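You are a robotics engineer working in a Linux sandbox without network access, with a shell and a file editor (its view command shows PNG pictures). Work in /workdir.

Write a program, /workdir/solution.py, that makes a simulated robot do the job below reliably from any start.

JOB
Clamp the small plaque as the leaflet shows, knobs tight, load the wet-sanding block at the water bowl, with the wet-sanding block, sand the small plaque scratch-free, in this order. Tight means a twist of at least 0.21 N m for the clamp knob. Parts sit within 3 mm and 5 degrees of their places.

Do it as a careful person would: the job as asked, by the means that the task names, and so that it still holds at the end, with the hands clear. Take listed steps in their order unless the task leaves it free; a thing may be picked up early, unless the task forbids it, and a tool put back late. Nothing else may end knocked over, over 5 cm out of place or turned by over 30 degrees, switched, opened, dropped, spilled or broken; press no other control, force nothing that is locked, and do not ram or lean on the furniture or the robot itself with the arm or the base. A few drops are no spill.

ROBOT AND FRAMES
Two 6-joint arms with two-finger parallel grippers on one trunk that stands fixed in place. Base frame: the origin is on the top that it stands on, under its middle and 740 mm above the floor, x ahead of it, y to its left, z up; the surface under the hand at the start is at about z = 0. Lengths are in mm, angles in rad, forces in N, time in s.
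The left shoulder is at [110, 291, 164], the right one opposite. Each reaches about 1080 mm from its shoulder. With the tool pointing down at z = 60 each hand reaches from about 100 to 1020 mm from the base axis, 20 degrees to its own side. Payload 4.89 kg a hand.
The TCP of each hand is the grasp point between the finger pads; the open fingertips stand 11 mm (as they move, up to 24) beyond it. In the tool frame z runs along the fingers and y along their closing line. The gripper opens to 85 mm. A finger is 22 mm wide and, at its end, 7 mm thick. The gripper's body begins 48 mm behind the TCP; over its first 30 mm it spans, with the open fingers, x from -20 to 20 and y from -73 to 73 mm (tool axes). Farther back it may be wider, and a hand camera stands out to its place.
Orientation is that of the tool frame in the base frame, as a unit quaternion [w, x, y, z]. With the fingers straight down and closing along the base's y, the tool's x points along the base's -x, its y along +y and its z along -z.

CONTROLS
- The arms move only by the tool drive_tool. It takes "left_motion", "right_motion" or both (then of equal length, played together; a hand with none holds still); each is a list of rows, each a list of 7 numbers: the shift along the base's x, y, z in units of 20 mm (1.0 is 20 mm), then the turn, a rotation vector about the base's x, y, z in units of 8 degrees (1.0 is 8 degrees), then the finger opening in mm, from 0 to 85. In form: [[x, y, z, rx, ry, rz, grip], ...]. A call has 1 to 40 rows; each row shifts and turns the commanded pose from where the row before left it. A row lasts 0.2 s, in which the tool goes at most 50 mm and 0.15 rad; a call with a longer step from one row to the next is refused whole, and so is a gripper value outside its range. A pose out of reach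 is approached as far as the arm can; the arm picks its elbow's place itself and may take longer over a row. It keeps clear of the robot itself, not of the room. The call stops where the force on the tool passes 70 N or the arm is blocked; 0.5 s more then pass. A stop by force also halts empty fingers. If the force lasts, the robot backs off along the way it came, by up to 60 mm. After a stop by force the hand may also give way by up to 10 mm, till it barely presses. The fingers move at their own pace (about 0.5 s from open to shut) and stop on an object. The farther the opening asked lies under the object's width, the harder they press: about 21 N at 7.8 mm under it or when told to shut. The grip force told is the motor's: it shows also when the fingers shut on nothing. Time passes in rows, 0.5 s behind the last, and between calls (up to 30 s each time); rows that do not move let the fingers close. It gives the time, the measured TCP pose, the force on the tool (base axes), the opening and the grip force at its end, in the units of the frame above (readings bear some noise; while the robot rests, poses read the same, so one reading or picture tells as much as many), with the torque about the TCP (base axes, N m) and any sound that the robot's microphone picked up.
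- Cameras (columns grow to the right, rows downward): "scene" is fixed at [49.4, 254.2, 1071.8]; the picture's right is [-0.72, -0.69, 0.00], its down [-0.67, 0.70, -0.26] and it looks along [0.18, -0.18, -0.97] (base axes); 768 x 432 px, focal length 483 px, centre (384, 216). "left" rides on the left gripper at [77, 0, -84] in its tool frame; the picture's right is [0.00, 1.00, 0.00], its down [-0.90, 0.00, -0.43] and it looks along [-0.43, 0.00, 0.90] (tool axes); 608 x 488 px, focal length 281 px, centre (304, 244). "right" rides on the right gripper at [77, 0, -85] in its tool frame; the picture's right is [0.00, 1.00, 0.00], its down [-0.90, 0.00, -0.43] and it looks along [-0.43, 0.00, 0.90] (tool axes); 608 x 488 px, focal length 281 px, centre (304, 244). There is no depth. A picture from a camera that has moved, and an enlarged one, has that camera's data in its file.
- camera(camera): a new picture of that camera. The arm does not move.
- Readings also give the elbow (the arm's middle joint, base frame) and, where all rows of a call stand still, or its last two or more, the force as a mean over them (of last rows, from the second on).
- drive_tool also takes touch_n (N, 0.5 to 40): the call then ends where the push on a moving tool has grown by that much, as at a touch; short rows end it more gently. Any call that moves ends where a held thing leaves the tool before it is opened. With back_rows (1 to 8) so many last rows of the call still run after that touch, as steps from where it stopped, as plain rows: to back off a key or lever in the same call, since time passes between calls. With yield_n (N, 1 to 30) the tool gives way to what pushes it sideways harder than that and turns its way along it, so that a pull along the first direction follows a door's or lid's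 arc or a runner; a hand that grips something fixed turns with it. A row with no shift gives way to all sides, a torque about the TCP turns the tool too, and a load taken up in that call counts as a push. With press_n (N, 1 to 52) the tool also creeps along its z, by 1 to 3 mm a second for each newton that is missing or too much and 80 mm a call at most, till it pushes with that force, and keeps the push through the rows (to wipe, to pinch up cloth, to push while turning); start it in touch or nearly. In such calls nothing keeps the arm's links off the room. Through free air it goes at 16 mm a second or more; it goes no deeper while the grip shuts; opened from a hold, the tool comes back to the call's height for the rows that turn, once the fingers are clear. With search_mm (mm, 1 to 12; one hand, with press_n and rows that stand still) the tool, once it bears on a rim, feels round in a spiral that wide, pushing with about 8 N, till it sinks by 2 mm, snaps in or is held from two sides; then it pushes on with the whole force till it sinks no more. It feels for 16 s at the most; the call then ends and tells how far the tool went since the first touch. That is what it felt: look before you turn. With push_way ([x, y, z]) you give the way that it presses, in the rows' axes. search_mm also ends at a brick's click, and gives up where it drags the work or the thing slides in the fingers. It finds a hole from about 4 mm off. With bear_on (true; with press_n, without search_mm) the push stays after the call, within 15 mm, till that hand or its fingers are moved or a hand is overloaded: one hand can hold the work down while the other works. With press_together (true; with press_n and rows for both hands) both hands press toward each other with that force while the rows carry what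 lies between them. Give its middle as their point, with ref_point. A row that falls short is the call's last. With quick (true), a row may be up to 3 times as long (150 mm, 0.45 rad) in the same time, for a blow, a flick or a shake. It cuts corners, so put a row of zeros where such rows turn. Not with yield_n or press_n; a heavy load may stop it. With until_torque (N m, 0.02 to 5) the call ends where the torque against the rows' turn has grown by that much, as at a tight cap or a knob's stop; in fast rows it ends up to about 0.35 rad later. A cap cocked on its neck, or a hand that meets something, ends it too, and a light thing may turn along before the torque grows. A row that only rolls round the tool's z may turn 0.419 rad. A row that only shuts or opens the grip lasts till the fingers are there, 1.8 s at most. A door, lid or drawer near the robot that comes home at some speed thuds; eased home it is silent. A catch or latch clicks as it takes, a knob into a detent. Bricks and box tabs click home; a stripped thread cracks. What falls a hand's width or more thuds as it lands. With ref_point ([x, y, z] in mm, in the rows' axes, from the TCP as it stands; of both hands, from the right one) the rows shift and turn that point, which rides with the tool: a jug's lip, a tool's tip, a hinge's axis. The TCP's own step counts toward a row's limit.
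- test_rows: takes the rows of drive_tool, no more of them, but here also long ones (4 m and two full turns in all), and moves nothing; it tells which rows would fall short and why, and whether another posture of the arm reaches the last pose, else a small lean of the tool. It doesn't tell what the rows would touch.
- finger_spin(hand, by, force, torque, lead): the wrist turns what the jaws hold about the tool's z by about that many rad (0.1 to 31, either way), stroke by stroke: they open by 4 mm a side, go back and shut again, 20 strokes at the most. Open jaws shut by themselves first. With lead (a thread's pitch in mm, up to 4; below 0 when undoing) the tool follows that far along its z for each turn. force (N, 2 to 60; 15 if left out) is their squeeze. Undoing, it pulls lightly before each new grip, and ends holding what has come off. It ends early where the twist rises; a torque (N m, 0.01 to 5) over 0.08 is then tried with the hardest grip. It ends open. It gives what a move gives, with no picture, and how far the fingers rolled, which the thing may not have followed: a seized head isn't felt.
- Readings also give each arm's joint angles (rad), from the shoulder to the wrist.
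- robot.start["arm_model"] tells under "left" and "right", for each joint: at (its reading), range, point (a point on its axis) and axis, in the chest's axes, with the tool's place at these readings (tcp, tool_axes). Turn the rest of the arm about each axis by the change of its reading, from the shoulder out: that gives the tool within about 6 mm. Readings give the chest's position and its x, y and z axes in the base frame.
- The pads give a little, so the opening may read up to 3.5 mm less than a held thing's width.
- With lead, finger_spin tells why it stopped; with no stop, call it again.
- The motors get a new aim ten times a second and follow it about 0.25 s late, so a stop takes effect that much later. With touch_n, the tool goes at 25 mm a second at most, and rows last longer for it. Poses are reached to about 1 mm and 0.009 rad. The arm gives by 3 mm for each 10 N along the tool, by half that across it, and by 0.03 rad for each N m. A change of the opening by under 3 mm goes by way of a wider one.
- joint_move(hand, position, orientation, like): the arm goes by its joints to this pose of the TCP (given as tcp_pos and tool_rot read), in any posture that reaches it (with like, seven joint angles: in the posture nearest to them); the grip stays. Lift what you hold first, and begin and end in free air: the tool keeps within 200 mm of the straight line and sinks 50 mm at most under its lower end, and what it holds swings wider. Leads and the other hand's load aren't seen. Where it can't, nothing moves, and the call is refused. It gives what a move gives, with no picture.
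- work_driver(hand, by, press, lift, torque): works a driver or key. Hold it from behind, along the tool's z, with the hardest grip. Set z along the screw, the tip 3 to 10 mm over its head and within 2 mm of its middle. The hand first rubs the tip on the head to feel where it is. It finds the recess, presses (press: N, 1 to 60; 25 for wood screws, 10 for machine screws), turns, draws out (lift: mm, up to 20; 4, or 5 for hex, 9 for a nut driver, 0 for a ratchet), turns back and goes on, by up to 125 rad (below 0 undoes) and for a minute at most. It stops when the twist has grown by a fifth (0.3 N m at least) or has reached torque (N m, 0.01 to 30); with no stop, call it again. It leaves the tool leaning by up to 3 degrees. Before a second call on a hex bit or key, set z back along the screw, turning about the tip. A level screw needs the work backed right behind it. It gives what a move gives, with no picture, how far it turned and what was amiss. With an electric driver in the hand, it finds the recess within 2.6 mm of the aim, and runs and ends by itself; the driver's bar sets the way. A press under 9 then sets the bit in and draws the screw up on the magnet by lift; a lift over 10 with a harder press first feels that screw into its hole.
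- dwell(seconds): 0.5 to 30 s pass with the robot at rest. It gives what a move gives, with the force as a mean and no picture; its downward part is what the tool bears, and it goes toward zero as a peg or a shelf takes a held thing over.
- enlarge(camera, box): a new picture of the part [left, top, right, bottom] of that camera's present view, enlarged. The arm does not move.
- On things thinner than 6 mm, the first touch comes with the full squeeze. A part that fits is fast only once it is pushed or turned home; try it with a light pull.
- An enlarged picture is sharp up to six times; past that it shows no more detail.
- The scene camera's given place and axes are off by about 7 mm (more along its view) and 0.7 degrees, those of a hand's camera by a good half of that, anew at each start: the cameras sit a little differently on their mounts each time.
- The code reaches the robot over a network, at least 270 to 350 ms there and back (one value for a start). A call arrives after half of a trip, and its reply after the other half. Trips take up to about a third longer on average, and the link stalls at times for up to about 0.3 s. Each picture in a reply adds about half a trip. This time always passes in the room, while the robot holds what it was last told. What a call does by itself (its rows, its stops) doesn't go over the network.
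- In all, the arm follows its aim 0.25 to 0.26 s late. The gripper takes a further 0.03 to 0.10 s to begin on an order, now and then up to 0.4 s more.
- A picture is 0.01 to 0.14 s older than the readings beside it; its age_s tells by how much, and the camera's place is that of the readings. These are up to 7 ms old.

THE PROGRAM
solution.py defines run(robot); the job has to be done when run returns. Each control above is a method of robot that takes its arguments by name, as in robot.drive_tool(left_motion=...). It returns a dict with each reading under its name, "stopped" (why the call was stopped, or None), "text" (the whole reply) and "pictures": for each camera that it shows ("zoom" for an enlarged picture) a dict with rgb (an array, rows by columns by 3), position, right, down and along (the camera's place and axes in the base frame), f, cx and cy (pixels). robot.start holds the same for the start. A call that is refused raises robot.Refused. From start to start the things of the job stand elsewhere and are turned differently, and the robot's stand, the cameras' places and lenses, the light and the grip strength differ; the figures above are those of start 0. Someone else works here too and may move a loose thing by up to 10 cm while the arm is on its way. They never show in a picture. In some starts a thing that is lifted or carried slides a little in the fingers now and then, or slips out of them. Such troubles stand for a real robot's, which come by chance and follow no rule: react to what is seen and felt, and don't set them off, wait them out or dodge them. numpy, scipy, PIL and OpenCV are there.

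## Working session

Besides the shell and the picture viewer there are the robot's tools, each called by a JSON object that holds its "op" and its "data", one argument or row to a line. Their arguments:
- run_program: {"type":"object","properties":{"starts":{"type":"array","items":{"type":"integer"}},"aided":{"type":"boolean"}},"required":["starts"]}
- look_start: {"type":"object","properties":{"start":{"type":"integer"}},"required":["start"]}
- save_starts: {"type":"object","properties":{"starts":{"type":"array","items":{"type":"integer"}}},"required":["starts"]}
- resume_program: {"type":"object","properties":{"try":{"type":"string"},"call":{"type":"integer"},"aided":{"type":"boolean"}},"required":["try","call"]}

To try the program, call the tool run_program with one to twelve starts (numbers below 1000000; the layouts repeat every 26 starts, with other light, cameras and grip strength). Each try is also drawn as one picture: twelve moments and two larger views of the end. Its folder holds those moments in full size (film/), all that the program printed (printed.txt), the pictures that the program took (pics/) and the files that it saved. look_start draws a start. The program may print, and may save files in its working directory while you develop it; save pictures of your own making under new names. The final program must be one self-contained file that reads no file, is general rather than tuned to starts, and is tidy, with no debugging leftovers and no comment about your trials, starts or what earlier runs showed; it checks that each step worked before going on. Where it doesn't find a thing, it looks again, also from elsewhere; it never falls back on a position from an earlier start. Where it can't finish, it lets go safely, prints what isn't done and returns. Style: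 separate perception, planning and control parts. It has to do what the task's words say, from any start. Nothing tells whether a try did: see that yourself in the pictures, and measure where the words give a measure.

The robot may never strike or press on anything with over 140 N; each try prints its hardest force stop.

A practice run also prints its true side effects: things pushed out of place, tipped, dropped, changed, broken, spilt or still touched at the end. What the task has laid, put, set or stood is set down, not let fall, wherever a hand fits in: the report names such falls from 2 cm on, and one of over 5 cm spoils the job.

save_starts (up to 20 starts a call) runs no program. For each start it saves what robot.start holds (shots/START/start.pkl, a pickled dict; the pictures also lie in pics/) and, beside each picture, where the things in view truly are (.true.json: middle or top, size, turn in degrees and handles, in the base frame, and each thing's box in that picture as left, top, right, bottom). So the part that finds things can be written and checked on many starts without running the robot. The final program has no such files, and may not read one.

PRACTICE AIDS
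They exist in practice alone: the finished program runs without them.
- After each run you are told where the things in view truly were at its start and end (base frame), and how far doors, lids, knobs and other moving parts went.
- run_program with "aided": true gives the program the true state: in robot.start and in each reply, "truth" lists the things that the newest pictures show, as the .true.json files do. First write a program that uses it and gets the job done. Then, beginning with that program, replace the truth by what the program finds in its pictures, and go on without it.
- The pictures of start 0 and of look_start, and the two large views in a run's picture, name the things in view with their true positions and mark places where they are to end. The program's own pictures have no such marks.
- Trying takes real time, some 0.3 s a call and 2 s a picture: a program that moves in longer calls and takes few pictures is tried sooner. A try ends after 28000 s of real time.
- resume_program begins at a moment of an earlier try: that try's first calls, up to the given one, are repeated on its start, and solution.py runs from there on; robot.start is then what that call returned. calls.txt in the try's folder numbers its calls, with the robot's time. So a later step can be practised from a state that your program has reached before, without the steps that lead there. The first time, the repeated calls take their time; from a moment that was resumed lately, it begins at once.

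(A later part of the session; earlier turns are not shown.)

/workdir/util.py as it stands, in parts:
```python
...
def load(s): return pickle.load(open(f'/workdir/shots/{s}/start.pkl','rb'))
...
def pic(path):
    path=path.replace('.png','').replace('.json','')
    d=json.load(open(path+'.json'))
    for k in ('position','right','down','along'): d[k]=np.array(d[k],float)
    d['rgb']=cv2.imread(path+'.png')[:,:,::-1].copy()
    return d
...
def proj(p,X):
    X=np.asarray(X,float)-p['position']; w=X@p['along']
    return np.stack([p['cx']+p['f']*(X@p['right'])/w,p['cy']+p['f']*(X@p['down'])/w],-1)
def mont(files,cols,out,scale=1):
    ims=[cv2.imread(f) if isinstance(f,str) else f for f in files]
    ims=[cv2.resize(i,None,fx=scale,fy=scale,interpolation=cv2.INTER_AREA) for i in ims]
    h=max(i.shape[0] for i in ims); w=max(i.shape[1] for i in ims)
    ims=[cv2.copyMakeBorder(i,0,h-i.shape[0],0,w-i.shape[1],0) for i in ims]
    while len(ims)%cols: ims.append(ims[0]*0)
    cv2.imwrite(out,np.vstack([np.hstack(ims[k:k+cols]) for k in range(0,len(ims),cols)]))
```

View /workdir/v/a.png

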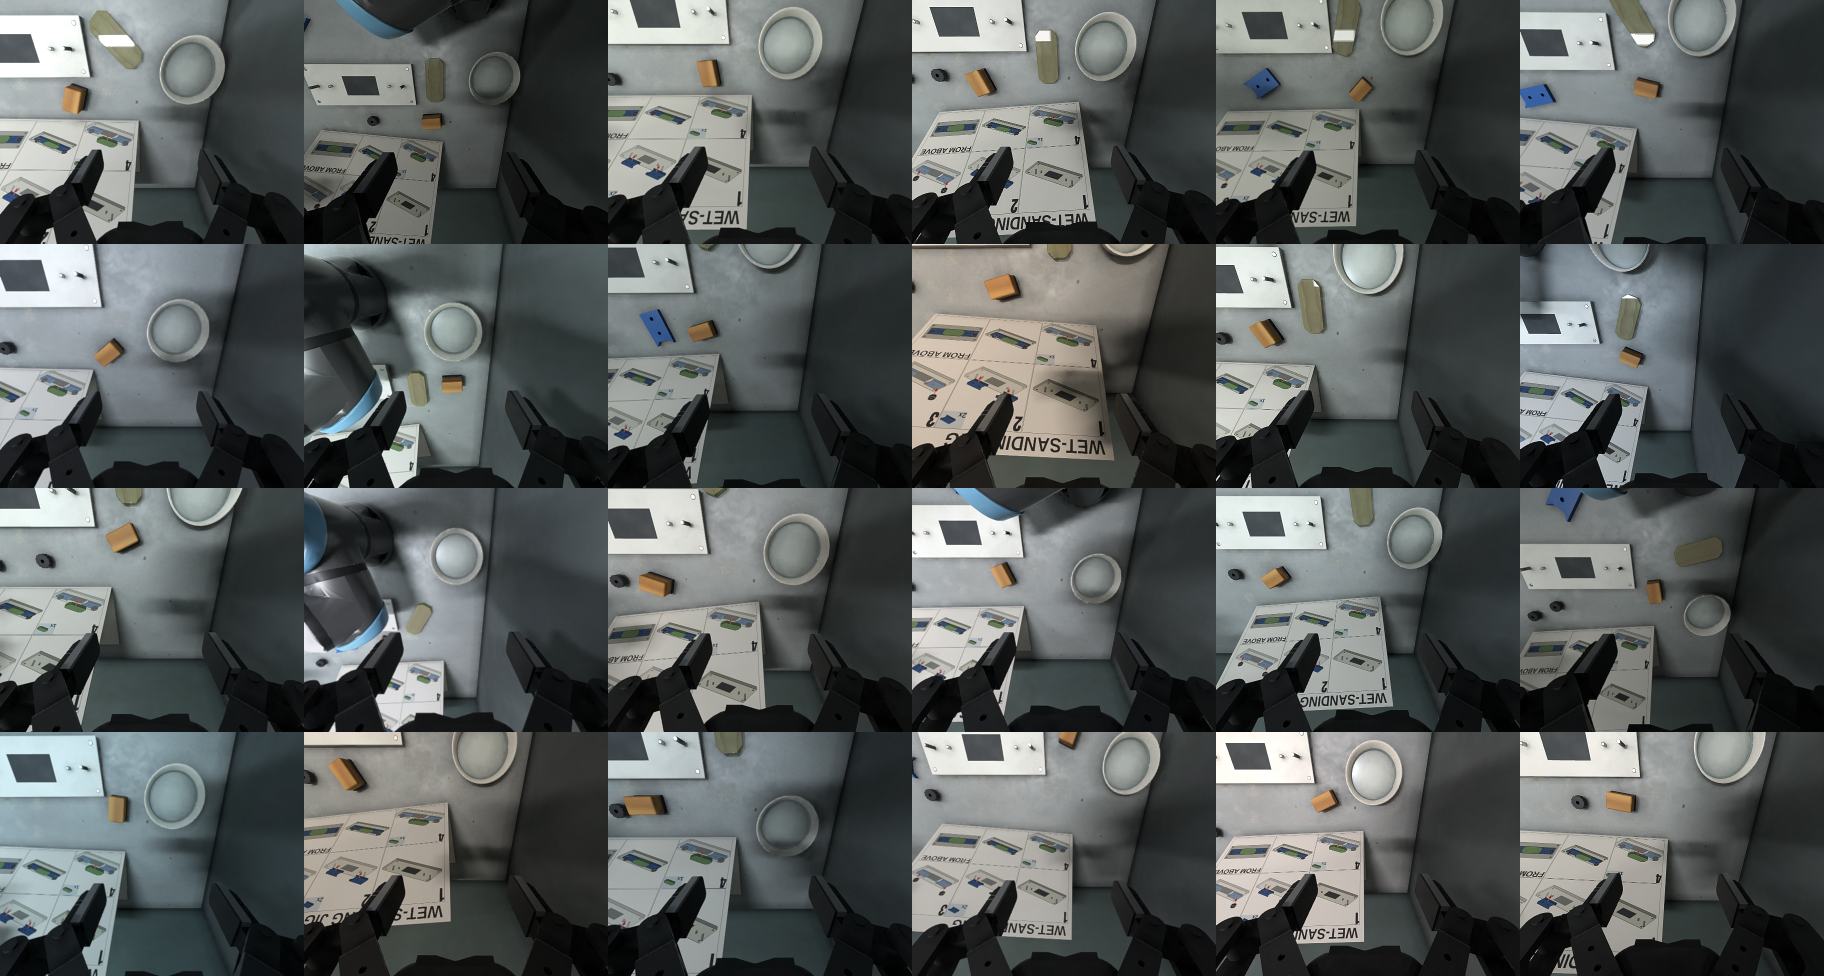

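```bash
cd /workdir; sed -n '/def run/,$p' runs/012_start0/solution.py; python -c "
import pickle
L=pickle.load(open('runs/012_start0/log.pkl','rb')); print(len(L)); print(L[0]); print(L[-1])
"; cut -c1-220 runs/012_start0/printed.txt | head -120
```

```text
def run(robot):
    L=Arm(robot,'left'); R=Arm(robot,'right'); log=[]
    R.go([450,-420,350]); L.go([420,330,300])
    def test(A,way,tag):
        r=robot.test_rows(**{A.side+'_motion':rows_for(A,way)}); print(tag,r['text'][:230]); log.append((A.side,tag,way,r['text'],A.last))
    Ry=lambda a:Rot.from_euler('y',a,degrees=True).as_matrix()
    Rx=lambda a:Rot.from_euler('x',a,degrees=True).as_matrix()
    for z in (25,40,60,100,150,250,350):
        for yaw in (0,90,-90,150):
            S=Rz(yaw)@DOWN; test(L,[([420,420,z],S),([160,420,z],S)],('L in',z,yaw))
    for z in (25,60):
      for nm,T in (('y+15',Ry(15)),('y+30',Ry(30)),('x+15',Rx(15)),('x+30',Rx(30)),('x-15',Rx(-15)),('x-30',Rx(-30))):
        for yaw in (0,90,-90):
            S=T@Rz(yaw)@DOWN; test(L,[([420,420,z],S),([100,420,z],S)],('L in',z,yaw,nm))
    for z in (25,60,100,200,300,400):
        test(R,[([600,-420,z],DOWN),([1100,-420,z],DOWN)],('R out',z))
    for A in (R,):
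      for z in (25,100,250):
        for a in (0,-45,-90,45):
          for yaw in (0,90,-90,150):
            u=np.array([np.cos(np.radians(a)),np.sin(np.radians(a))])
            test(A,[([350,-100,z],Rz(yaw)@DOWN),([*(u*(220 if a<0 else 180)+([60,0] if a==-90 else 0)),z],Rz(yaw)@DOWN),([0,0,z],Rz(yaw)@DOWN)],('pole',z,a,yaw))
    pickle.dump(log,open('log.pkl','wb'))
118
('left', ('L in', 25, 0), [([420, 420, 25], array([[-1.,  0.,  0.],
       [ 0.,  1.,  0.],
       [ 0.,  0., -1.]])), ([160, 420, 25], array([[-1.,  0.,  0.],
       [ 0.,  1.,  0.],
       [ 0.,  0., -1.]]))], "left hand would fall short: row 2 (row 2: the arm would meet the robot's body; short by 152.0 mm and 0.0 rad; no clear posture reaches the last pose from here)", {'stopped': None, 'text': "t: 4.6\nleft_tcp_pos: [419.7, 330.2, 299.2]\nleft_tool_rot: [-0.001, 0.0, 1.0, 0.002]\nleft_wrist_force: [0.9, 0.4, 0.5]\nleft_moment: [-0.01, -0.04, 0.04]\nleft_width: 85.2\nleft_finger_force: 0.1\nleft_joint angles: [-0.122, -0.349, 0.0, 1.976, 1.627, 1.574, -0.122]\nleft_elbow: [-85.2, 395.7, 561.9]\nright_tcp_pos: [448.8, -419.0, 350.3]\nright_tool_rot: [0.0, 0.0, 1.0, 0.0]\nright_wrist_force: [-0.7, 0.2, 0.7]\nright_moment: [0.01, 0.0, -0.02]\nright_width: 85.2\nright_finger_force: 0.0\nright_joint angles: [-0.349, -0.302, 0.0, 1.815, 1.513, 1.571, -0.347]\nright_elbow: [-57.2, -370.2, 570.1]\nleft joints allow a turn about the tool's z of: [2.793, -3.142]\nchest position: [-0.1, -0.0, 164.0]\nchest axes: [[1.0, 0.0, 0.0], [0.0, 1.0, 0.0], [0.0, 0.0, 1.0]]", 't': 4.6, 'left_tcp_pos': [419.7, 330.2, 299.2], 'left_tool_rot': [-0.001, 0.0, 1.0, 0.002], 'left_wrist_force': [0.9, 0.4, 0.5], 'left_moment': [-0.01, -0.04, 0.04], 'left_width': 85.2, 'left_finger_force': 0.1, 'left_joint angles': [-0.122, -0.349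, 0.0, 1.976, 1.627, 1.574, -0.122], 'left_elbow': [-85.2, 395.7, 561.9], 'right_tcp_pos': [448.8, -419.0, 350.3], 'right_tool_rot': [0.0, 0.0, 1.0, 0.0], 'right_wrist_force': [-0.7, 0.2, 0.7], 'right_moment': [0.01, 0.0, -0.02], 'right_width': 85.2, 'right_finger_force': 0.0, 'right_joint angles': [-0.349, -0.302, 0.0, 1.815, 1.513, 1.571, -0.347], 'right_elbow': [-57.2, -370.2, 570.1], "left joints allow a turn about the tool's z of": [2.793, -3.142], 'chest position': [-0.1, -0.0, 164.0], 'chest axes': [[1.0, 0.0, 0.0], [0.0, 1.0, 0.0], [0.0, 0.0, 1.0]], 'pictures': {}})
('right', ('pole', 250, 45, 150), [([350, -100, 250], array([[ 0.8660254, -0.5      ,  0.       ],
       [-0.5      , -0.8660254,  0.       ],
       [ 0.       ,  0.       , -1.       ]])), ([np.float64(127.27922061357856), np.float64(127.27922061357854), 250], array([[ 0.8660254, -0.5      ,  0.       ],
       [-0.5      , -0.8660254,  0.       ],
       [ 0.       ,  0.       , -1.       ]])), ([0, 0, 250], array([[ 0.8660254, -0.5      ,  0.       ],
       [-0.5      , -0.8660254,  0.       ],
       [ 0.       ,  0.       , -1.       ]]))], "right hand would fall short: row 3 (row 3: the arm would meet the robot's body; short by 12.0 mm and 0.0 rad; no clear posture reaches the last pose from here; it does with the tool turned by [-0.227, 0.14, 0.0] rad about the base axes)", {'stopped': None, 'text': "t: 3.1\nleft_tcp_pos: [390.2, 403.4, 272.6]\nleft_tool_rot: [0.0, 0.0, 1.0, 0.0]\nleft_wrist_force: [0.2, -1.3, -0.1]\nleft_moment: [-0.01, -0.03, 0.01]\nleft_width: 85.2\nleft_finger_force: 0.1\nleft_joint angles: [-0.368, -0.461, 0.0, 2.108, 1.648, 1.571, -0.368]\nleft_elbow: [-115.4, 347.1, 543.7]\nright_tcp_pos: [448.9, -418.9, 350.4]\nright_tool_rot: [0.001, 0.0, 1.0, 0.003]\nright_wrist_force: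 [0.7, 0.2, 0.0]\nright_moment: [0.01, 0.03, 0.0]\nright_width: 85.2\nright_finger_force: 0.0\nright_joint angles: [-0.353, -0.302, 0.0, 1.815, 1.511, 1.566, -0.353]\nright_elbow: [-58.5, -374.9, 569.0]\nright joints allow a turn about the tool's z of: [3.316, -2.618]\nchest position: [-0.1, -0.0, 164.0]\nchest axes: [[1.0, -0.0001, 0.0], [0.0001, 1.0, 0.0], [0.0, 0.0, 1.0]]", 't': 3.1, 'left_tcp_pos': [390.2, 403.4, 272.6], 'left_tool_rot': [0.0, 0.0, 1.0, 0.0], 'left_wrist_force': [0.2, -1.3, -0.1], 'left_moment': [-0.01, -0.03, 0.01], 'left_width': 85.2, 'left_finger_force': 0.1, 'left_joint angles': [-0.368, -0.461, 0.0, 2.108, 1.648, 1.571, -0.368], 'left_elbow': [-115.4, 347.1, 543.7], 'right_tcp_pos': [448.9, -418.9, 350.4], 'right_tool_rot': [0.001, 0.0, 1.0, 0.003], 'right_wrist_force': [0.7, 0.2, 0.0], 'right_moment': [0.01, 0.03, 0.0], 'right_width': 85.2, 'right_finger_force': 0.0, 'right_joint angles': [-0.353, -0.302, 0.0, 1.815, 1.511, 1.566, -0.353], 'right_elbow': [-58.5, -374.9, 569.0], "right joints allow a turn about the tool's z of": [3.316, -2.618], 'chest position': [-0.1, -0.0, 164.0], 'chest axes': [[1.0, -0.0001, 0.0], [0.0001, 1.0, 0.0], [0.0, 0.0, 1.0]], 'pictures': {}})
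('L in', 25, 0) left hand would fall short: row 2 (row 2: the arm would meet the robot's body; short by 152.0 mm and 0.0 rad; no clear posture reaches the last pose from here)
('L in', 25, 90) left hand would fall short: row 2 (row 2: the arm would meet the robot's body; short by 151.0 mm and 0.0 rad; no clear posture reaches the last pose from here)
('L in', 25, -90) left hand would fall short: row 2 (row 2: the arm would meet the robot's body; short by 149.0 mm and 0.0 rad; no clear posture reaches the last pose from here)
('L in', 25, 150) left hand would fall short: row 2 (row 2: the arm would meet the robot's body; short by 150.0 mm and 0.0 rad; no clear posture reaches the last pose from here)
('L in', 40, 0) left hand would fall short: row 2 (row 2: the arm would meet the robot's body; short by 140.0 mm and 0.0 rad; no clear posture reaches the last pose from here)
('L in', 40, 90) left hand would fall short: row 2 (row 2: the arm would meet the robot's body; short by 137.0 mm and 0.0 rad; no clear posture reaches the last pose from here)
('L in', 40, -90) left hand would fall short: row 2 (row 2: the arm would meet the robot's body; short by 134.0 mm and 0.0 rad; no clear posture reaches the last pose from here)
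('L in', 40, 150) left hand would fall short: row 2 (row 2: the arm would meet the robot's body; short by 135.0 mm and 0.0 rad; no clear posture reaches the last pose from here)
('L in', 60, 0) left hand would fall short: row 2 (row 2: the arm would meet the robot's body; short by 118.0 mm and 0.0 rad; no clear posture reaches the last pose from here)
('L in', 60, 90) left hand would fall short: row 2 (row 2: the arm would meet the robot's body; short by 116.0 mm and 0.0 rad; no clear posture reaches the last pose from here)
('L in', 60, -90) left hand would fall short: row 2 (row 2: the arm would meet the robot's body; short by 113.0 mm and 0.0 rad; no clear posture reaches the last pose from here)
('L in', 60, 150) left hand would fall short: row 2 (row 2: the arm would meet the robot's body; short by 114.0 mm and 0.0 rad; no clear posture reaches the last pose from here)
('L in', 100, 0) left hand would fall short: row 2 (row 2: the arm would meet the robot's body; short by 94.0 mm and 0.0 rad; no clear posture reaches the last pose from here)
('L in', 100, 90) left hand would fall short: row 2 (row 2: the arm would meet the robot's body; short by 94.0 mm and 0.0 rad; no clear posture reaches the last pose from here)
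('L in', 100, -90) left hand would fall short: row 2 (row 2: the arm would meet the robot's body; short by 92.0 mm and 0.0 rad; no clear posture reaches the last pose from here)
('L in', 100, 150) left hand would fall short: row 2 (row 2: the arm would meet the robot's body; short by 109.0 mm and 0.0 rad; no clear posture reaches the last pose from here)
('L in', 150, 0) left hand would fall short: row 2 (row 2: the arm would meet the robot's body; short by 91.0 mm and 0.0 rad; no clear posture reaches the last pose from here)
('L in', 150, 90) left hand would fall short: row 2 (row 2: the arm would meet the robot's body; short by 89.0 mm and 0.0 rad; no clear posture reaches the last pose from here)
('L in', 150, -90) left hand would fall short: row 2 (row 2: the arm would meet the robot's body; short by 88.0 mm and 0.0 rad; no clear posture reaches the last pose from here)
('L in', 150, 150) left hand would fall short: row 2 (row 2: the arm would meet the robot's body; short by 106.0 mm and 0.0 rad; no clear posture reaches the last pose from here)
('L in', 250, 0) left hand would fall short: row 2 (row 2: the arm would meet the robot's body; short by 57.0 mm and 0.0 rad; no clear posture reaches the last pose from here; it does with the tool turned by [0.0, 0.524,
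('L in', 250, 90) left hand would fall short: row 2 (row 2: the arm would meet the robot's body; short by 56.0 mm and 0.0 rad; no clear posture reaches the last pose from here; it does with the tool turned by [0.0, 0.524
('L in', 250, -90) left hand would fall short: row 2 (row 2: the arm would meet the robot's body; short by 54.0 mm and 0.0 rad; no clear posture reaches the last pose from here; it does with the tool turned by [0.0, 0.52
('L in', 250, 150) left hand would fall short: row 2 (row 2: the arm would meet the robot's body; short by 57.0 mm and 0.0 rad; no clear posture reaches the last pose from here; it does with the tool turned by [0.122, 0.
('L in', 350, 0) left hand would fall short: row 2 (row 2: the arm would meet the robot's body; short by 53.0 mm and 0.0 rad; no clear posture reaches the last pose from here; it does with the tool turned by [-0.192, 0.1
('L in', 350, 90) left hand would fall short: row 2 (row 2: the arm would meet the robot's body; short by 54.0 mm and 0.0 rad; no clear posture reaches the last pose from here; it does with the tool turned by [-0.192, 0.
('L in', 350, -90) left hand would fall short: row 2 (row 2: the arm would meet the robot's body; short by 53.0 mm and 0.0 rad; no clear posture reaches the last pose from here; it does with the tool turned by [0.0, 0.26
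('L in', 350, 150) left hand would fall short: row 2 (row 2: the arm would meet the robot's body; short by 52.0 mm and 0.0 rad; no clear posture reaches the last pose from here; it does with the tool turned by [-0.227, 0
('L in', 25, 0, 'y+15') left hand would fall short: row 2 (row 2: the arm would meet the robot's body; short by 136.0 mm and 0.0 rad; no clear posture reaches the last pose from here)
('L in', 25, 90, 'y+15') left hand would fall short: row 2 (row 2: the arm would meet the robot's body; short by 136.0 mm and 0.0 rad; no clear posture reaches the last pose from here)
('L in', 25, -90, 'y+15') left hand would fall short: row 2 (row 2: the arm would meet the robot's body; short by 134.0 mm and 0.0 rad; no clear posture reaches the last pose from here)
('L in', 25, 0, 'y+30') left hand would fall short: row 2 (row 2: the arm would meet the robot's body; short by 83.0 mm and 0.0 rad; no clear posture reaches the last pose from here)
('L in', 25, 90, 'y+30') left hand would fall short: row 2 (row 2: the arm would meet the robot's body; short by 115.0 mm and 0.0 rad; no clear posture reaches the last pose from here)
('L in', 25, -90, 'y+30') left hand would fall short: row 2 (row 2: the arm would meet the robot's body; short by 115.0 mm and 0.0 rad; no clear posture reaches the last pose from here)
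('L in', 25, 0, 'x+15') left hand would fall short: row 2 (row 2: the arm would meet the robot's body; short by 213.0 mm and 0.0 rad; no clear posture reaches the last pose from here)
('L in', 25, 90, 'x+15') left hand would fall short: row 2 (row 2: the arm would meet the robot's body; short by 212.0 mm and 0.0 rad; no clear posture reaches the last pose from here)
('L in', 25, -90, 'x+15') left hand would fall short: row 2 (row 2: the arm would meet the robot's body; short by 209.0 mm and 0.0 rad; no clear posture reaches the last pose from here)
('L in', 25, 0, 'x+30') left hand would fall short: row 2 (row 2: the arm would meet the robot's body; short by 202.0 mm and 0.0 rad; no clear posture reaches the last pose from here)
('L in', 25, 90, 'x+30') left hand would fall short: row 2 (row 2: the arm would meet the robot's body; short by 200.0 mm and 0.0 rad; no clear posture reaches the last pose from here)
('L in', 25, -90, 'x+30') left hand would fall short: row 2 (row 2: the arm would meet the robot's body; short by 197.0 mm and 0.0 rad; no clear posture reaches the last pose from here)
('L in', 25, 0, 'x-15') left hand would fall short: row 2 (row 2: the arm would meet the robot's body; short by 191.0 mm and 0.0 rad; no clear posture reaches the last pose from here)
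('L in', 25, 90, 'x-15') left hand would fall short: row 2 (row 2: the arm would meet the robot's body; short by 190.0 mm and 0.0 rad; no clear posture reaches the last pose from here)
('L in', 25, -90, 'x-15') left hand would fall short: row 2 (row 2: the arm would meet the robot's body; short by 187.0 mm and 0.0 rad; no clear posture reaches the last pose from here)
('L in', 25, 0, 'x-30') left hand would fall short: row 2 (row 2: the arm would meet the robot's body; short by 167.0 mm and 0.0 rad; no clear posture reaches the last pose from here)
('L in', 25, 90, 'x-30') left hand would fall short: row 2 (row 2: the arm would meet the robot's body; short by 175.0 mm and 0.0 rad; no clear posture reaches the last pose from here)
('L in', 25, -90, 'x-30') left hand would fall short: row 2 (row 2: the arm would meet the robot's body; short by 162.0 mm and 0.0 rad; no clear posture reaches the last pose from here)
('L in', 60, 0, 'y+15') left hand would fall short: row 2 (row 2: the arm would meet the robot's body; short by 120.0 mm and 0.0 rad; no clear posture reaches the last pose from here)
('L in', 60, 90, 'y+15') left hand would fall short: row 2 (row 2: the arm would meet the robot's body; short by 121.0 mm and 0.0 rad; no clear posture reaches the last pose from here)
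('L in', 60, -90, 'y+15') left hand would fall short: row 2 (row 2: the arm would meet the robot's body; short by 119.0 mm and 0.0 rad; no clear posture reaches the last pose from here)
('L in', 60, 0, 'y+30') left hand would fall short: row 2 (row 2: the arm would meet the robot's body; short by 86.0 mm and 0.0 rad; no clear posture reaches the last pose from here)
('L in', 60, 90, 'y+30') left hand would fall short: row 2 (row 2: the arm would meet the robot's body; short by 92.0 mm and 0.0 rad; no clear posture reaches the last pose from here)
('L in', 60, -90, 'y+30') left hand would fall short: row 2 (row 2: the arm would meet the robot's body; short by 92.0 mm and 0.0 rad; no clear posture reaches the last pose from here)
('L in', 60, 0, 'x+15') left hand would fall short: row 2 (row 2: the arm would meet the robot's body; short by 189.0 mm and 0.0 rad; no clear posture reaches the last pose from here)
('L in', 60, 90, 'x+15') left hand would fall short: row 2 (row 2: the arm would meet the robot's body; short by 187.0 mm and 0.0 rad; no clear posture reaches the last pose from here)
('L in', 60, -90, 'x+15') left hand would fall short: row 2 (row 2: the arm would meet the robot's body; short by 184.0 mm and 0.0 rad; no clear posture reaches the last pose from here)
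('L in', 60, 0, 'x+30') left hand would fall short: row 2 (row 2: the arm would meet the robot's body; short by 183.0 mm and 0.0 rad; no clear posture reaches the last pose from here)
('L in', 60, 90, 'x+30') left hand would fall short: row 2 (row 2: the arm would meet the robot's body; short by 181.0 mm and 0.0 rad; no clear posture reaches the last pose from here)
('L in', 60, -90, 'x+30') left hand would fall short: row 2 (row 2: the arm would meet the robot's body; short by 178.0 mm and 0.0 rad; no clear posture reaches the last pose from here)
('L in', 60, 0, 'x-15') left hand would fall short: row 2 (row 2: the arm would meet the robot's body; short by 167.0 mm and 0.0 rad; no clear posture reaches the last pose from here)
('L in', 60, 90, 'x-15') left hand would fall short: row 2 (row 2: the arm would meet the robot's body; short by 169.0 mm and 0.0 rad; no clear posture reaches the last pose from here)
('L in', 60, -90, 'x-15') left hand would fall short: row 2 (row 2: the arm would meet the robot's body; short by 165.0 mm and 0.0 rad; no clear posture reaches the last pose from here)
('L in', 60, 0, 'x-30') left hand would fall short: row 2 (row 2: the arm would meet the robot's body; short by 174.0 mm and 0.0 rad; no clear posture reaches the last pose from here)
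('L in', 60, 90, 'x-30') left hand would fall short: row 2 (row 2: the arm would meet the robot's body; short by 174.0 mm and 0.0 rad; no clear posture reaches the last pose from here)
('L in', 60, -90, 'x-30') left hand would fall short: row 2 (row 2: the arm would meet the robot's body; short by 166.0 mm and 0.0 rad; no clear posture reaches the last pose from here)
('R out', 25) right hand would fall short: row 2 (row 2: joint 3 at its end (1 is at the shoulder); short by 120.0 mm and 0.0 rad; no clear posture reaches the last pose from here)
('R out', 60) right hand would fall short: row 2 (row 2: joint 3 at its end (1 is at the shoulder); short by 126.0 mm and 0.0 rad; no clear posture reaches the last pose from here)
('R out', 100) right hand would fall short: row 2 (row 2: joint 3 at its end (1 is at the shoulder); short by 136.0 mm and 0.0 rad; no clear posture reaches the last pose from here)
('R out', 200) right hand would fall short: row 2 (row 2: joint 3 at its end (1 is at the shoulder); short by 162.0 mm and 0.0 rad; no clear posture reaches the last pose from here)
('R out', 300) right hand would fall short: row 2 (row 2: joint 3 at its end (1 is at the shoulder); short by 206.0 mm and 0.0 rad; no clear posture reaches the last pose from here)
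('R out', 400) right hand would fall short: row 2 (row 2: joint 3 at its end (1 is at the shoulder); short by 264.0 mm and 0.0 rad; no clear posture reaches the last pose from here)
('pole', 25, 0, 0) right hand would fall short: row 3 (row 3: the arm would meet the robot's body; short by 109.0 mm and 0.0 rad; no clear posture reaches the last pose from here)
('pole', 25, 0, 90) right hand would fall short: row 3 (row 3: the arm would meet the robot's body; short by 111.0 mm and 0.0 rad; no clear posture reaches the last pose from here)
('pole', 25, 0, -90) right hand would fall short: row 3 (row 3: the arm would meet the robot's body; short by 111.0 mm and 0.0 rad; no clear posture reaches the last pose from here)
('pole', 25, 0, 150) right hand would fall short: row 3 (row 3: the arm would meet the robot's body; short by 73.0 mm and 0.0 rad; no clear posture reaches the last pose from here)
('pole', 25, -45, 0) right hand would fall short: row 3 (row 3: the arm would meet the robot's body; short by 88.0 mm and 0.0 rad; no clear posture reaches the last pose from here)
('pole', 25, -45, 90) right hand would fall short: row 3 (row 3: the arm would meet the robot's body; short by 88.0 mm and 0.0 rad; no clear posture reaches the last pose from here)
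('pole', 25, -45, -90) right hand would fall short: row 3 (row 3: the arm would meet the robot's body; short by 86.0 mm and 0.0 rad; no clear posture reaches the last pose from here)
('pole', 25, -45, 150) right hand would fall short: row 3 (row 3: the arm would meet the robot's body; short by 73.0 mm and 0.0 rad; no clear posture reaches the last pose from here)
('pole', 25, -90, 0) right hand would fall short: row 2, 3 (row 2: the arm would meet the robot's body; short by 91.0 mm and 0.0 rad; no clear posture reaches the last pose from here)
('pole', 25, -90, 90) right hand would fall short: row 2, 3 (row 2: the arm would meet the robot's body; short by 93.0 mm and 0.0 rad; no clear posture reaches the last pose from here)
('pole', 25, -90, -90) right hand would fall short: row 2, 3 (row 2: the arm would meet the robot's body; short by 93.0 mm and 0.0 rad; no clear posture reaches the last pose from here)
('pole', 25, -90, 150) right hand would fall short: row 2, 3 (row 2: the arm would meet the robot's body; short by 97.0 mm and 0.0 rad; no clear posture reaches the last pose from here)
('pole', 25, 45, 0) right hand would fall short: row 3 (row 3: the arm would meet the robot's body; short by 88.0 mm and 0.0 rad; no clear posture reaches the last pose from here)
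('pole', 25, 45, 90) right hand would fall short: row 3 (row 3: the arm would meet the robot's body; short by 91.0 mm and 0.0 rad; no clear posture reaches the last pose from here)
('pole', 25, 45, -90) right hand would fall short: row 2, 3 (row 2: the arm would meet the other arm; short by 8.0 mm and 0.0 rad; no clear posture reaches the last pose from here)
('pole', 25, 45, 150) right hand would fall short: row 3 (row 3: the arm would meet the robot's body; short by 112.0 mm and 0.0 rad; no clear posture reaches the last pose from here)
('pole', 100, 0, 0) right hand would fall short: row 3 (row 3: the arm would meet the robot's body; short by 91.0 mm and 0.0 rad; no clear posture reaches the last pose from here; it does with the tool turned by [-0.367,
('pole', 100, 0, 90) right hand would fall short: row 3 (row 3: the arm would meet the robot's body; short by 84.0 mm and 0.0 rad; no clear posture reaches the last pose from here)
('pole', 100, 0, -90) right hand would fall short: row 3 (row 3: the arm would meet the robot's body; short by 84.0 mm and 0.0 rad; no clear posture reaches the last pose from here)
('pole', 100, 0, 150) right hand would fall short: row 3 (row 3: the arm would meet the robot's body; short by 49.0 mm and 0.0 rad; no clear posture reaches the last pose from here)
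('pole', 100, -45, 0) right hand would fall short: row 3 (row 3: the arm would meet the robot's body; short by 63.0 mm and 0.0 rad; no clear posture reaches the last pose from here; it does with the tool turned by [-0.36
('pole', 100, -45, 90) right hand would fall short: row 3 (row 3: the arm would meet the robot's body; short by 60.0 mm and 0.0 rad; no clear posture reaches the last pose from here)
('pole', 100, -45, -90) right hand would fall short: row 3 (row 3: the arm would meet the robot's body; short by 62.0 mm and 0.0 rad; no clear posture reaches the last pose from here)
('pole', 100, -45, 150) right hand would fall short: row 3 (row 3: the arm would meet the robot's body; short by 57.0 mm and 0.0 rad; no clear posture reaches the last pose from here)
('pole', 100, -90, 0) right hand would fall short: row 3 (row 3: the arm would meet the robot's body; short by 83.0 mm and 0.0 rad; no clear posture reaches the last pose from here; it does with the tool turned by [-0.36
('pole', 100, -90, 90) right hand would fall short: row 3 (row 3: the arm would meet the robot's body; short by 53.0 mm and 0.0 rad; no clear posture reaches the last pose from here)
('pole', 100, -90, -90) right hand would fall short: row 3 (row 3: the arm would meet the robot's body; short by 43.0 mm and 0.0 rad; no clear posture reaches the last pose from here)
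('pole', 100, -90, 150) right hand would fall short: row 2, 3 (row 2: the arm would meet the robot's body; short by 29.0 mm and 0.0 rad; no clear posture reaches the last pose from here)
('pole', 100, 45, 0) right hand would fall short: row 3 (row 3: the arm would meet the robot's body; short by 64.0 mm and 0.0 rad; no clear posture reaches the last pose from here; it does with the tool turned by [-0.367
('pole', 100, 45, 90) right hand would fall short: row 3 (row 3: the arm would meet the robot's body; short by 66.0 mm and 0.0 rad; no clear posture reaches the last pose from here)
('pole', 100, 45, -90) right hand would fall short: row 2, 3 (row 2: the arm would meet the other arm; short by 7.0 mm and 0.0 rad; no clear posture reaches the last pose from here)
('pole', 100, 45, 150) right hand would fall short: row 3 (row 3: the arm would meet the robot's body; short by 86.0 mm and 0.0 rad; no clear posture reaches the last pose from here)
('pole', 250, 0, 0) right hand would fall short: row 3 (row 3: the arm would meet the robot's body; short by 53.0 mm and 0.0 rad; no clear posture reaches the last pose from here; it does with the tool turned by [-0.524,
('pole', 250, 0, 90) right hand would fall short: row 3 (row 3: the arm would meet the robot's body; short by 49.0 mm and 0.0 rad; no clear posture reaches the last pose from here)
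('pole', 250, 0, -90) right hand would fall short: row 3 (row 3: the arm would meet the robot's body; short by 48.0 mm and 0.0 rad; no clear posture reaches the last pose from here)
('pole', 250, 0, 150) right hand would fall short: row 3 (row 3: the arm would meet the robot's body; short by 14.0 mm and 0.0 rad; no clear posture reaches the last pose from here; it does with the tool turned by [-0.22
('pole', 250, -45, 0) right hand would fall short: row 3 (row 3: the arm would meet the robot's body; short by 48.0 mm and 0.0 rad; no clear posture reaches the last pose from here; it does with the tool turned by [-0.52
('pole', 250, -45, 90) right hand would fall short: row 3 (row 3: the arm would meet the robot's body; short by 43.0 mm and 0.0 rad; no clear posture reaches the last pose from here)
('pole', 250, -45, -90) right hand would fall short: row 3 (row 3: the arm would meet the robot's body; short by 43.0 mm and 0.0 rad; no clear posture reaches the last pose from here)
('pole', 250, -45, 150) right hand would fall short: row 3 (row 3: the arm would meet the robot's body; short by 23.0 mm and 0.0 rad; no clear posture reaches the last pose from here; it does with the tool turned by [-0.
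('pole', 250, -90, 0) right hand would fall short: row 3 (row 3: the arm would meet the robot's body; short by 32.0 mm and 0.0 rad; no clear posture reaches the last pose from here; it does with the tool turned by [-0.52
('pole', 250, -90, 90) right hand would fall short: row 3 (row 3: the arm would meet the robot's body; short by 36.0 mm and 0.0 rad; no clear posture reaches the last pose from here)
('pole', 250, -90, -90) right hand would fall short: row 3 (row 3: the arm would meet the robot's body; short by 34.0 mm and 0.0 rad; no clear posture reaches the last pose from here)
('pole', 250, -90, 150) right hand would fall short: row 3 (row 3: the arm would meet the robot's body; short by 32.0 mm and 0.0 rad; no clear posture reaches the last pose from here; it does with the tool turned by [-0.
('pole', 250, 45, 0) right hand would fall short: row 3 (row 3: the arm would meet the robot's body; short by 44.0 mm and 0.0 rad; no clear posture reaches the last pose from here; it does with the tool turned by [-0.524
('pole', 250, 45, 90) right hand would fall short: row 3 (row 3: the arm would meet the robot's body; short by 47.0 mm and 0.0 rad; no clear posture reaches the last pose from here)
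('pole', 250, 45, -90) right hand would fall short: row 3 (row 3: the arm would meet the robot's body; short by 47.0 mm and 0.0 rad; no clear posture reaches the last pose from here)
('pole', 250, 45, 150) right hand would fall short: row 3 (row 3: the arm would meet the robot's body; short by 12.0 mm and 0.0 rad; no clear posture reaches the last pose from here; it does with the tool turned by [-0.2
```

```bash
cd /workdir; cat meas.py; echo ----; cat meas3.py; ls runs/00[3-9]*/pics | head -80
```

```text
from util import *
from scipy.optimize import least_squares
from scipy.ndimage import map_coordinates
from scipy.spatial.transform import Rotation as Rot
V=pickle.load(open('runs/008_start0/views.pkl','rb'))
def cam(p,d):
    A=np.array([p['right'],p['down'],p['along']]).T
    u,_,vt=np.linalg.svd(A); A=u@vt
    q=dict(p); q['position']=p['position']+A@d[:3]; B=A@Rot.from_rotvec(d[3:6]).as_matrix()
    q['right'],q['down'],q['along']=B.T; return q
def W(pose,P):
    c,s=np.cos(pose[2]),np.sin(pose[2]); P=np.asarray(P,float)
    return np.stack([pose[0]+c*P[...,0]-s*P[...,1],pose[1]+s*P[...,0]+c*P[...,1],P[...,2]],-1)
def edges(p,g,X,T,reach,sign):
    uv=proj(p,X); t=proj(p,X+T*.1)-uv; t/=np.linalg.norm(t,axis=1)[:,None]; n=np.stack([t[:,1],-t[:,0]],1)
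    s=np.arange(-reach,reach+.01,.25)
    pts=uv[:,None]+n[:,None]*s[None,:,None]
    v=map_coordinates(g,[pts[...,1]-.5,pts[...,0]-.5],order=3,mode='nearest')
    d=np.gradient(v,axis=1); d=np.abs(d) if sign==0 else d*sign
    k=d.argmax(1); w=np.clip(d-d.max(1)[:,None]*.5,0,None)*(np.abs(np.arange(len(s))[None]-k[:,None])<10)
    return uv+n*((w*s).sum(1)/w.sum(1))[:,None],n,d.max(1)
def rect(a,b,z,n=12):
    C=np.array([[a,b],[-a,b],[-a,-b],[a,-b]]); X=[];T=[]
    for i in range(4):
        for f in np.linspace(.1,.9,n):
            X.append([*(C[i]*(1-f)+C[(i+1)%4]*f),z]); T.append([*(C[(i+1)%4]-C[i]),0])
    T=np.array(T,float); return np.array(X),T/np.linalg.norm(T,axis=1)[:,None]
if __name__=='__main__':
    p=V[0]; print([onz(p,u/.8,v/.8,16) for u,v in ((210,178),(308,178),(304,226),(213,226),(93,145),(429,145),(120,248))])
    x=np.array([0,0,0,0,0,0,295,102,np.pi/2,46,28,16.,0,0])
    for reach in (14,10,10,6,6,3,3,2,2):
        obs=[]
        for p in V[:8]:
            g=cv2.GaussianBlur(p['rgb'].mean(2),(0,0),.7)
            X,T=rect(*x[9:12]); Xw=W(x[6:9],X); Tw=W([0,0,x[8]],T)
            obs.append(edges(cam(p,x),g,Xw,Tw,reach,0))
        def res(x,free=False):
            X,T=rect(*x[9:12]); Xw=W(x[6:9],X); out=[]
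            for p,o in zip(V[:8],obs):
                q=cam(p,x); q['f']=q['f']*(1+x[12]); uv=proj(q,Xw)
                out.append(((uv-o[0])*o[1]).sum(1)+x[13])
            return np.concatenate(out+[[x[12]*1e5]])
        r=least_squares(res,x,loss='soft_l1',f_scale=.3); x=r.x
        print(np.round(x,4),np.std(r.fun))
    print(np.round(r.fun[:-1].reshape(8,4,12).mean(2),2))
    print(np.sqrt(np.diag(np.linalg.inv(r.jac.T@r.jac))).round(4)*.2)
    np.save('cal0.npy',x)
----
from meas import *
np.set_printoptions(suppress=True,linewidth=200,precision=2)
x=np.load('cal1.npy')
def rectify(p,pose,z,xr,yr,s=8,grid=10):
    xs,ys=np.meshgrid(np.arange(*xr,1/s),np.arange(*yr,1/s)); uv=proj(p,W(pose,np.stack([xs,ys,xs*0+z],-1))).astype('float32')-.5
    im=cv2.remap(p['rgb'][:,:,::-1].copy(),uv[...,0],uv[...,1],cv2.INTER_CUBIC)
    im=(255*(im/255.)**.6).astype('uint8')
    for gx in range(int(np.ceil(xr[0]/grid))*grid,xr[1],grid):
        cv2.putText(im,str(gx),(int((gx-xr[0])*s),12),0,.4,(0,255,255))
        for gy in range(int(np.ceil(yr[0]/grid))*grid,yr[1],grid):
            cv2.circle(im,(int((gx-xr[0])*s),int((gy-yr[0])*s)),1,(0,0,255),-1)
    return im
def tri(ps):
    A=0;b=0
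    for p,u,v in ps:
        d=ray(p,u,v); d/=np.linalg.norm(d); M=np.eye(3)-np.outer(d,d); A=A+M; b=b+M@p['position']
    return np.linalg.solve(A,b)
def loc(P): 
    d=P-[x[6],x[7],0]; return W([0,0,-x[8]],d)
if __name__=='__main__':
    a,b=cam(V[9],x),cam(V[11],x)
    print('stud',loc(tri([(a,(1194-972)/.8,279/.8),(b,(1654-1458)/.8,220/.8)])))
    print('pin',loc(tri([(a,(1399-972)/.8,227/.8),(b,(1694-1458)/.8,340/.8)])))
    ims=[rectify(cam(V[i],x),[185,-153,np.radians(68)],12,(-50,50),(-32,32),6) for i in (15,17,19)]
    ims+=[rectify(cam(V[i],x),x[6:9],z,(-145,-85),(-20,20),10,5) for i,z in ((9,15),(11,15),(13,15))]
    ims+=[rectify(cam(V[i],x),[406,215,np.radians(159)],z,(-40,40),(-26,26),7,5) for i,z in ((27,42),(33,42),(33,0))]
    mont(ims,3,'v/a.png')
runs/003_start7/pics:
000_left.json
000_left.png
000_right.json
000_right.png
000_scene.json
000_scene.png
001_zoom.json
001_zoom.png
002_zoom.json
002_zoom.png
003_zoom.json
003_zoom.png
004_zoom.json
004_zoom.png
005_zoom.json
005_zoom.png
006_zoom.json
006_zoom.png

runs/004_start0/pics:
000_left.json
000_left.png
000_right.json
000_right.png
000_scene.json
000_scene.png
003_left.json
003_left.png
004_zoom.json
004_zoom.png
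007_left.json
007_left.png
009_left.json
009_left.png
011_left.json
011_left.png
014_left.json
014_left.png
017_right.json
017_right.png
020_right.json
020_right.png
022_right.json
022_right.png

runs/005_start0/pics:
000_left.json
000_left.png
000_right.json
000_right.png
000_scene.json
000_scene.png
003_left.json
003_left.png
005_zoom.json
005_zoom.png
007_left.json
007_left.png
008_zoom.json
008_zoom.png
010_left.json
010_left.png

runs/006_start0/pics:
000_left.json
000_left.png
000_right.json
000_right.png
000_scene.json
000_scene.png
003_left.json
003_left.png
004_zoom.json
004_zoom.png
007_left.json
007_left.png
008_zoom.json
008_zoom.png
010_left.json
```

```bash
mkdir -p /workdir/src; cd /workdir; cat > src/a_geometry.py <<'EOF'
"""Clamp the plaque in the wet-sanding jig, wet the block and sand the plaque clear.

Lengths are in mm, angles in rad. A pose is a 4 x 4 matrix in the base frame.
The parts of this file: geometry, perception, planning, control, the job.
"""
import itertools
from dataclasses import dataclass, field

import cv2
import numpy as np
from scipy.ndimage import map_coordinates
from scipy.optimize import least_squares
from scipy.spatial.transform import Rotation

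# ----------------------------------------------------------------------------
# Geometry
# ----------------------------------------------------------------------------

SIDES = ("right", "left")
DOWN = np.diag([-1.0, 1.0, -1.0, 1.0])
deg = np.radians
inv = np.linalg.inv


class Setback(Exception):
    """A step did not work; it may be tried again."""


def shift(x=0.0, y=0.0, z=0.0):
    pose = np.eye(4)
    pose[:3, 3] = x, y, z
    return pose


def turn(x=0.0, y=0.0, z=0.0):
    pose = np.eye(4)
    pose[:3, :3] = Rotation.from_rotvec([x, y, z]).as_matrix()
    return pose


def twist(step):
    return shift(*step[:3]) @ turn(*step[3:])


def flat(x, y, z=0.0, yaw=0.0):
    return shift(x, y, z) @ turn(z=yaw)


def raised(pose, by):
    return shift(z=by) @ pose


def yaw_of(pose):
    return np.arctan2(pose[1, 0], pose[0, 0])


def wrap(angle):
    return (angle + np.pi) % (2 * np.pi) - np.pi


def apply(pose, points):
    return np.asarray(points, float) @ pose[:3, :3].T + pose[:3, 3]


def rotation_between(start, goal):
    return Rotation.from_matrix(goal[:3, :3] @ start[:3, :3].T).as_rotvec()


def distance(a, b):
    return float(np.linalg.norm(a[:3, 3] - b[:3, 3]))


def angle(a, b):
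    return float(np.linalg.norm(rotation_between(a, b)))


def unit(vectors):
    return vectors / np.maximum(np.linalg.norm(vectors, axis=-1, keepdims=True), 1e-9)
EOF
cat > src/c_arm.py <<'EOF'


# ----------------------------------------------------------------------------
# Planning
# ----------------------------------------------------------------------------

HAND = {"right": 1.0, "left": -1.0}
ARM_FOOT = {"right": np.array([60.0, -420.0, 0.0]), "left": np.array([60.0, 420.0, 0.0])}
SHOULDER_HEIGHT, UPPER_ARM, FOREARM = 164.0, 425.0, 392.0
WRIST_OFFSET, WRIST_LINK, TOOL_LENGTH = 134.0, 100.0, 242.0
UP = np.array([0.0, 0.0, 1.0])
POLE = np.array([[0, 0, 5, 48], [0, 0, 40, 36], [-30, 0, 70, 28]]
                + [[-45 - 0.08 * z, 0, z, 22] for z in range(100, 900, 40)], float)


def fingertip_reach(opening):
    """How far the fingertips stand beyond the TCP."""
    return float(np.interp(opening, [0, 32, 52, 70, 85], [23.9, 23.3, 20.7, 16.3, 11.0]))


def gripper_spheres(opening):
    """Rows of x, y, z, radius in the tool frame that cover the wrist's end, gripper and camera."""
    tip, half = fingertip_reach(opening), opening / 2
    rows = [[0, 0, -z, 40] for z in (262, 222, 182, 142, 110)] + [[0, 0, -80, 30], [45, 0, -115, 20]]
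    rows += [[80, y, -97, 19] for y in (-30, 0, 30)]
    for s in (-1, 1):
        rows += [[0, s * (35 + 0.2 * opening), -63, 22], [0, s * (half + 10), tip - 45, 16],
                 [0, s * (half + 4), tip - 25, 12]]
        rows += [[x, s * (half + 3), tip - 6, 6] for x in (-6, 6)]
    return np.array(rows, float)


class ArmShape:
    """One arm at several tool poses: joint room and spheres (poses x spheres x 4)."""

    def __init__(self, side, poses, opening=85.0, load=None):
        poses = np.asarray(poses).reshape(-1, 4, 4)
        s, foot = HAND[side], ARM_FOOT[side]
        along = poses[:, :3, 2]
        wrist = poses[:, :3, 3] - TOOL_LENGTH * along - foot
        radius = np.hypot(wrist[:, 0], wrist[:, 1])
        self.azimuth = (np.arctan2(wrist[:, 1], wrist[:, 0])
                        - np.arcsin(s * WRIST_OFFSET / np.maximum(radius, WRIST_OFFSET)))
        out = np.stack([np.cos(self.azimuth), np.sin(self.azimuth), 0 * radius], -1)
        across = np.cross(UP, out)
        link = unit(np.cross(along, across))
        knee = wrist - WRIST_LINK * link
        ahead, above = (knee * out).sum(-1), knee[:, 2] - SHOULDER_HEIGHT
        span = np.hypot(ahead, above)
        bend = np.arccos(np.clip((span ** 2 - UPPER_ARM ** 2 - FOREARM ** 2) / (2 * UPPER_ARM * FOREARM), -1, 1))
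        lift = np.arctan2(ahead, above) - np.arctan2(FOREARM * np.sin(bend), UPPER_ARM + FOREARM * np.cos(bend))
        self.roll = np.arctan2((poses[:, :3, 0] * np.cross(along, link)).sum(-1),
                               -(poses[:, :3, 0] * link).sum(-1))
        self.joint_room = np.min([radius - WRIST_OFFSET - 8, UPPER_ARM + FOREARM - 8 - span, span - 125,
                                  200 * (lift + 1.6), 200 * (deg(171) - np.abs(self.roll))], axis=0)

        inward = s * across
        shoulder = foot + SHOULDER_HEIGHT * UP + 0 * out
        elbow = shoulder + UPPER_ARM * (np.sin(lift)[:, None] * out + np.cos(lift)[:, None] * UP)
        knee = knee + foot

        def chain(start, end, count, size):
            centres = start[:, None] + (end - start)[:, None] * np.linspace(0, 1, count)[:, None]
            return np.concatenate([centres, np.full((len(poses), count, 1), float(size))], -1)

        def carried(rows):
            centres = np.einsum("nij,kj->nki", poses[:, :3, :3], rows[:, :3]) + poses[:, None, :3, 3]
            return np.concatenate([centres, np.broadcast_to(rows[:, 3:], (len(poses), len(rows), 1))], -1)

        self.trunk = np.concatenate([
            chain(shoulder - 164 * UP, shoulder - 160 * UP, 1, 76),
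            chain(shoulder - 110 * UP, shoulder + 20 * UP, 4, 60),
            chain(shoulder + 50 * inward, shoulder + 158 * inward, 4, 60),
            chain(shoulder + 138 * inward, elbow + 138 * inward, 10, 50)], 1)
        self.forearm = np.concatenate([
            chain(elbow + 27 * inward, elbow + 147 * inward, 4, 57),
            chain(elbow + 7 * inward, knee - 127 * inward, 10, 40),
            chain(knee - 150 * inward, knee - 50 * inward, 4, 42)], 1)
        hand = gripper_spheres(opening)
        self.hand = np.concatenate([chain(knee - 10 * link, knee + 60 * link, 3, 40), carried(hand)], 1)
        self.load = carried(np.zeros((0, 4)) if load is None else load)
        self.all = np.concatenate([self.trunk, self.forearm, self.hand, self.load], 1)


def sphere_gap(a, b):
    """The least gap between two sets of spheres; leading axes broadcast."""
    apart = np.linalg.norm(a[..., :, None, :3] - b[..., None, :, :3], axis=-1)
    return (apart - a[..., :, None, 3] - b[..., None, :, 3]).min((-1, -2))
EOF
cat src/a_geometry.py src/c_arm.py > k.py; cat > t1.py <<'EOF'
from k import *
import pickle,re
L=pickle.load(open('runs/012_start0/log.pkl','rb'))
o=[]
for side,tag,way,text,last in L:
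    m=re.search(r'\(row (\d+): (.*?); short by ([\d.]+)',text)
    if not m or 'other arm' in text or int(m[1])!=len(way): continue
    a,b=np.array(way[-2][0],float),np.array(way[-1][0],float)
    p=b+unit(a-b)*float(m[3]); T=np.eye(4); T[:3,:3]=way[-1][1]; T[:3,3]=p
    A=ArmShape(side,T)
    if tag[0]=='pole': o.append('%s %d'%(tag[1:],sphere_gap(A.hand,POLE)[0]))
    else: o.append('%s %d/%d'%(tag[1:],sphere_gap(A.hand,A.trunk)[0],A.joint_room[0]))
print(' | '.join(o))
print(ArmShape('right',flat(400,-420,100,0.5)@DOWN).roll,ArmShape('right',flat(400,-420,100,0.5)@DOWN).azimuth)
EOF
python t1.py
```

```text
(25, 0) 42/28 | (25, 90) 41/27 | (25, -90) 40/25 | (25, 150) 41/26 | (40, 0) 40/29 | (40, 90) 42/26 | (40, -90) 40/24 | (40, 150) 40/25 | (60, 0) 12/30 | (60, 90) 19/29 | (60, -90) 44/27 | (60, 150) 43/28 | (100, 0) -7/52 | (100, 90) -6/52 | (100, -90) 18/50 | (100, 150) 29/62 | (150, 0) 23/49 | (150, 90) 21/47 | (150, -90) 21/46 | (150, 150) 32/64 | (250, 0) 24/15 | (250, 90) 30/14 | (250, -90) 28/12 | (250, 150) 22/15 | (350, 0) 116/11 | (350, 90) 121/12 | (350, -90) 121/11 | (350, 150) 113/10 | (25, 0, 'y+15') 10/28 | (25, 90, 'y+15') 25/28 | (25, -90, 'y+15') 43/26 | (25, 0, 'y+30') -8/36 | (25, 90, 'y+30') 39/65 | (25, -90, 'y+30') 39/65 | (25, 0, 'x+15') 40/26 | (25, 90, 'x+15') 39/25 | (25, -90, 'x+15') 36/22 | (25, 0, 'x+30') 39/25 | (25, 90, 'x+30') 37/24 | (25, -90, 'x+30') 35/21 | (25, 0, 'x-15') 23/27 | (25, 90, 'x-15') 18/26 | (25, -90, 'x-15') 41/24 | (25, 0, 'x-30') 8/35 | (25, 90, 'x-30') -7/40 | (25, -90, 'x-30') 40/32 | (60, 0, 'y+15') -10/45 | (60, 90, 'y+15') -1/46 | (60, -90, 'y+15') 22/44 | (60, 0, 'y+30') -4/64 | (60, 90, 'y+30') 10/69 | (60, -90, 'y+30') 21/69 | (60, 0, 'x+15') 44/29 | (60, 90, 'x+15') 43/28 | (60, -90, 'x+15') 41/25 | (60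, 0, 'x+30') 43/29 | (60, 90, 'x+30') 42/27 | (60, -90, 'x+30') 39/25 | (60, 0, 'x-15') -7/42 | (60, 90, 'x-15') -14/43 | (60, -90, 'x-15') 26/41 | (60, 0, 'x-30') 4/66 | (60, 90, 'x-30') -8/66 | (60, -90, 'x-30') 24/46 | (25,) 292/-7 | (60,) 292/-6 | (100,) 292/-4 | (200,) 292/-7 | (300,) 292/-6 | (400,) 277/-9 | (25, 0, 0) 31 | (25, 0, 90) 9 | (25, 0, -90) 9 | (25, 0, 150) 5 | (25, -45, 0) 6 | (25, -45, 90) 6 | (25, -45, -90) 4 | (25, -45, 150) 17 | (25, 45, 0) 6 | (25, 45, 90) 9 | (25, 45, 150) 13 | (100, 0, 0) 31 | (100, 0, 90) 25 | (100, 0, -90) 25 | (100, 0, 150) 27 | (100, -45, 0) -8 | (100, -45, 90) 17 | (100, -45, -90) 19 | (100, -45, 150) 37 | (100, -90, 0) 11 | (100, -90, 90) 13 | (100, -90, -90) 4 | (100, 45, 0) -7 | (100, 45, 90) 23 | (100, 45, 150) 26 | (250, 0, 0) 4 | (250, 0, 90) 23 | (250, 0, -90) 22 | (250, 0, 150) 26 | (250, -45, 0) -13 | (250, -45, 90) 13 | (250, -45, -90) 13 | (250, -45, 150) 30 | (250, -90, 0) -33 | (250, -90, 90) 1 | (250, -90, -90) 0 | (250, -90, 150) 26 | (250, 45, 0) -16 | (250, 45, 90) 17 | (250, 45, -90) 17 | (250, 45, 150) 20
[0.90510759] [-0.40510759]
```

```bash
cd /workdir; python -c "
from util import *
ims=[]
for s in (0,3,9,15,12,22):
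    p=pic(f'shots/{s}/pics/000_scene'); u,v=proj(p,[0,0,30]); u=int(u);v=int(v)
    im=cv2.copyMakeBorder(p['rgb'][:,:,::-1],100,100,100,100,0)[v:v+200,u:u+200]
    im=cv2.resize(im,None,fx=3,fy=3,interpolation=cv2.INTER_CUBIC)
    for P,c in [([50*np.cos(a),50*np.sin(a),0],(0,0,255)) for a in np.arange(0,6.28,.3)]+[([-60,0,z],(0,255,0)) for z in range(0,900,100)]+[([0,0,z],(255,255,0)) for z in range(0,300,50)]:
        q=(proj(p,P)-[u-100,v-100])*3; cv2.circle(im,(int(q[0]),int(q[1])),2,c,-1)
    ims.append(im); print(p['position'])
mont(ims,3,'v/a.png')
"
```

```text
[  49.4  254.2 1071.8]
[ -29.2  170.3 1040.7]
[-2.0000e-01 -5.9200e+01  1.0205e+03]
[   5.9 -127.5 1029. ]
[  19.2 -130.7 1046.6]
[  -1.4 -132.3 1025.3]
```

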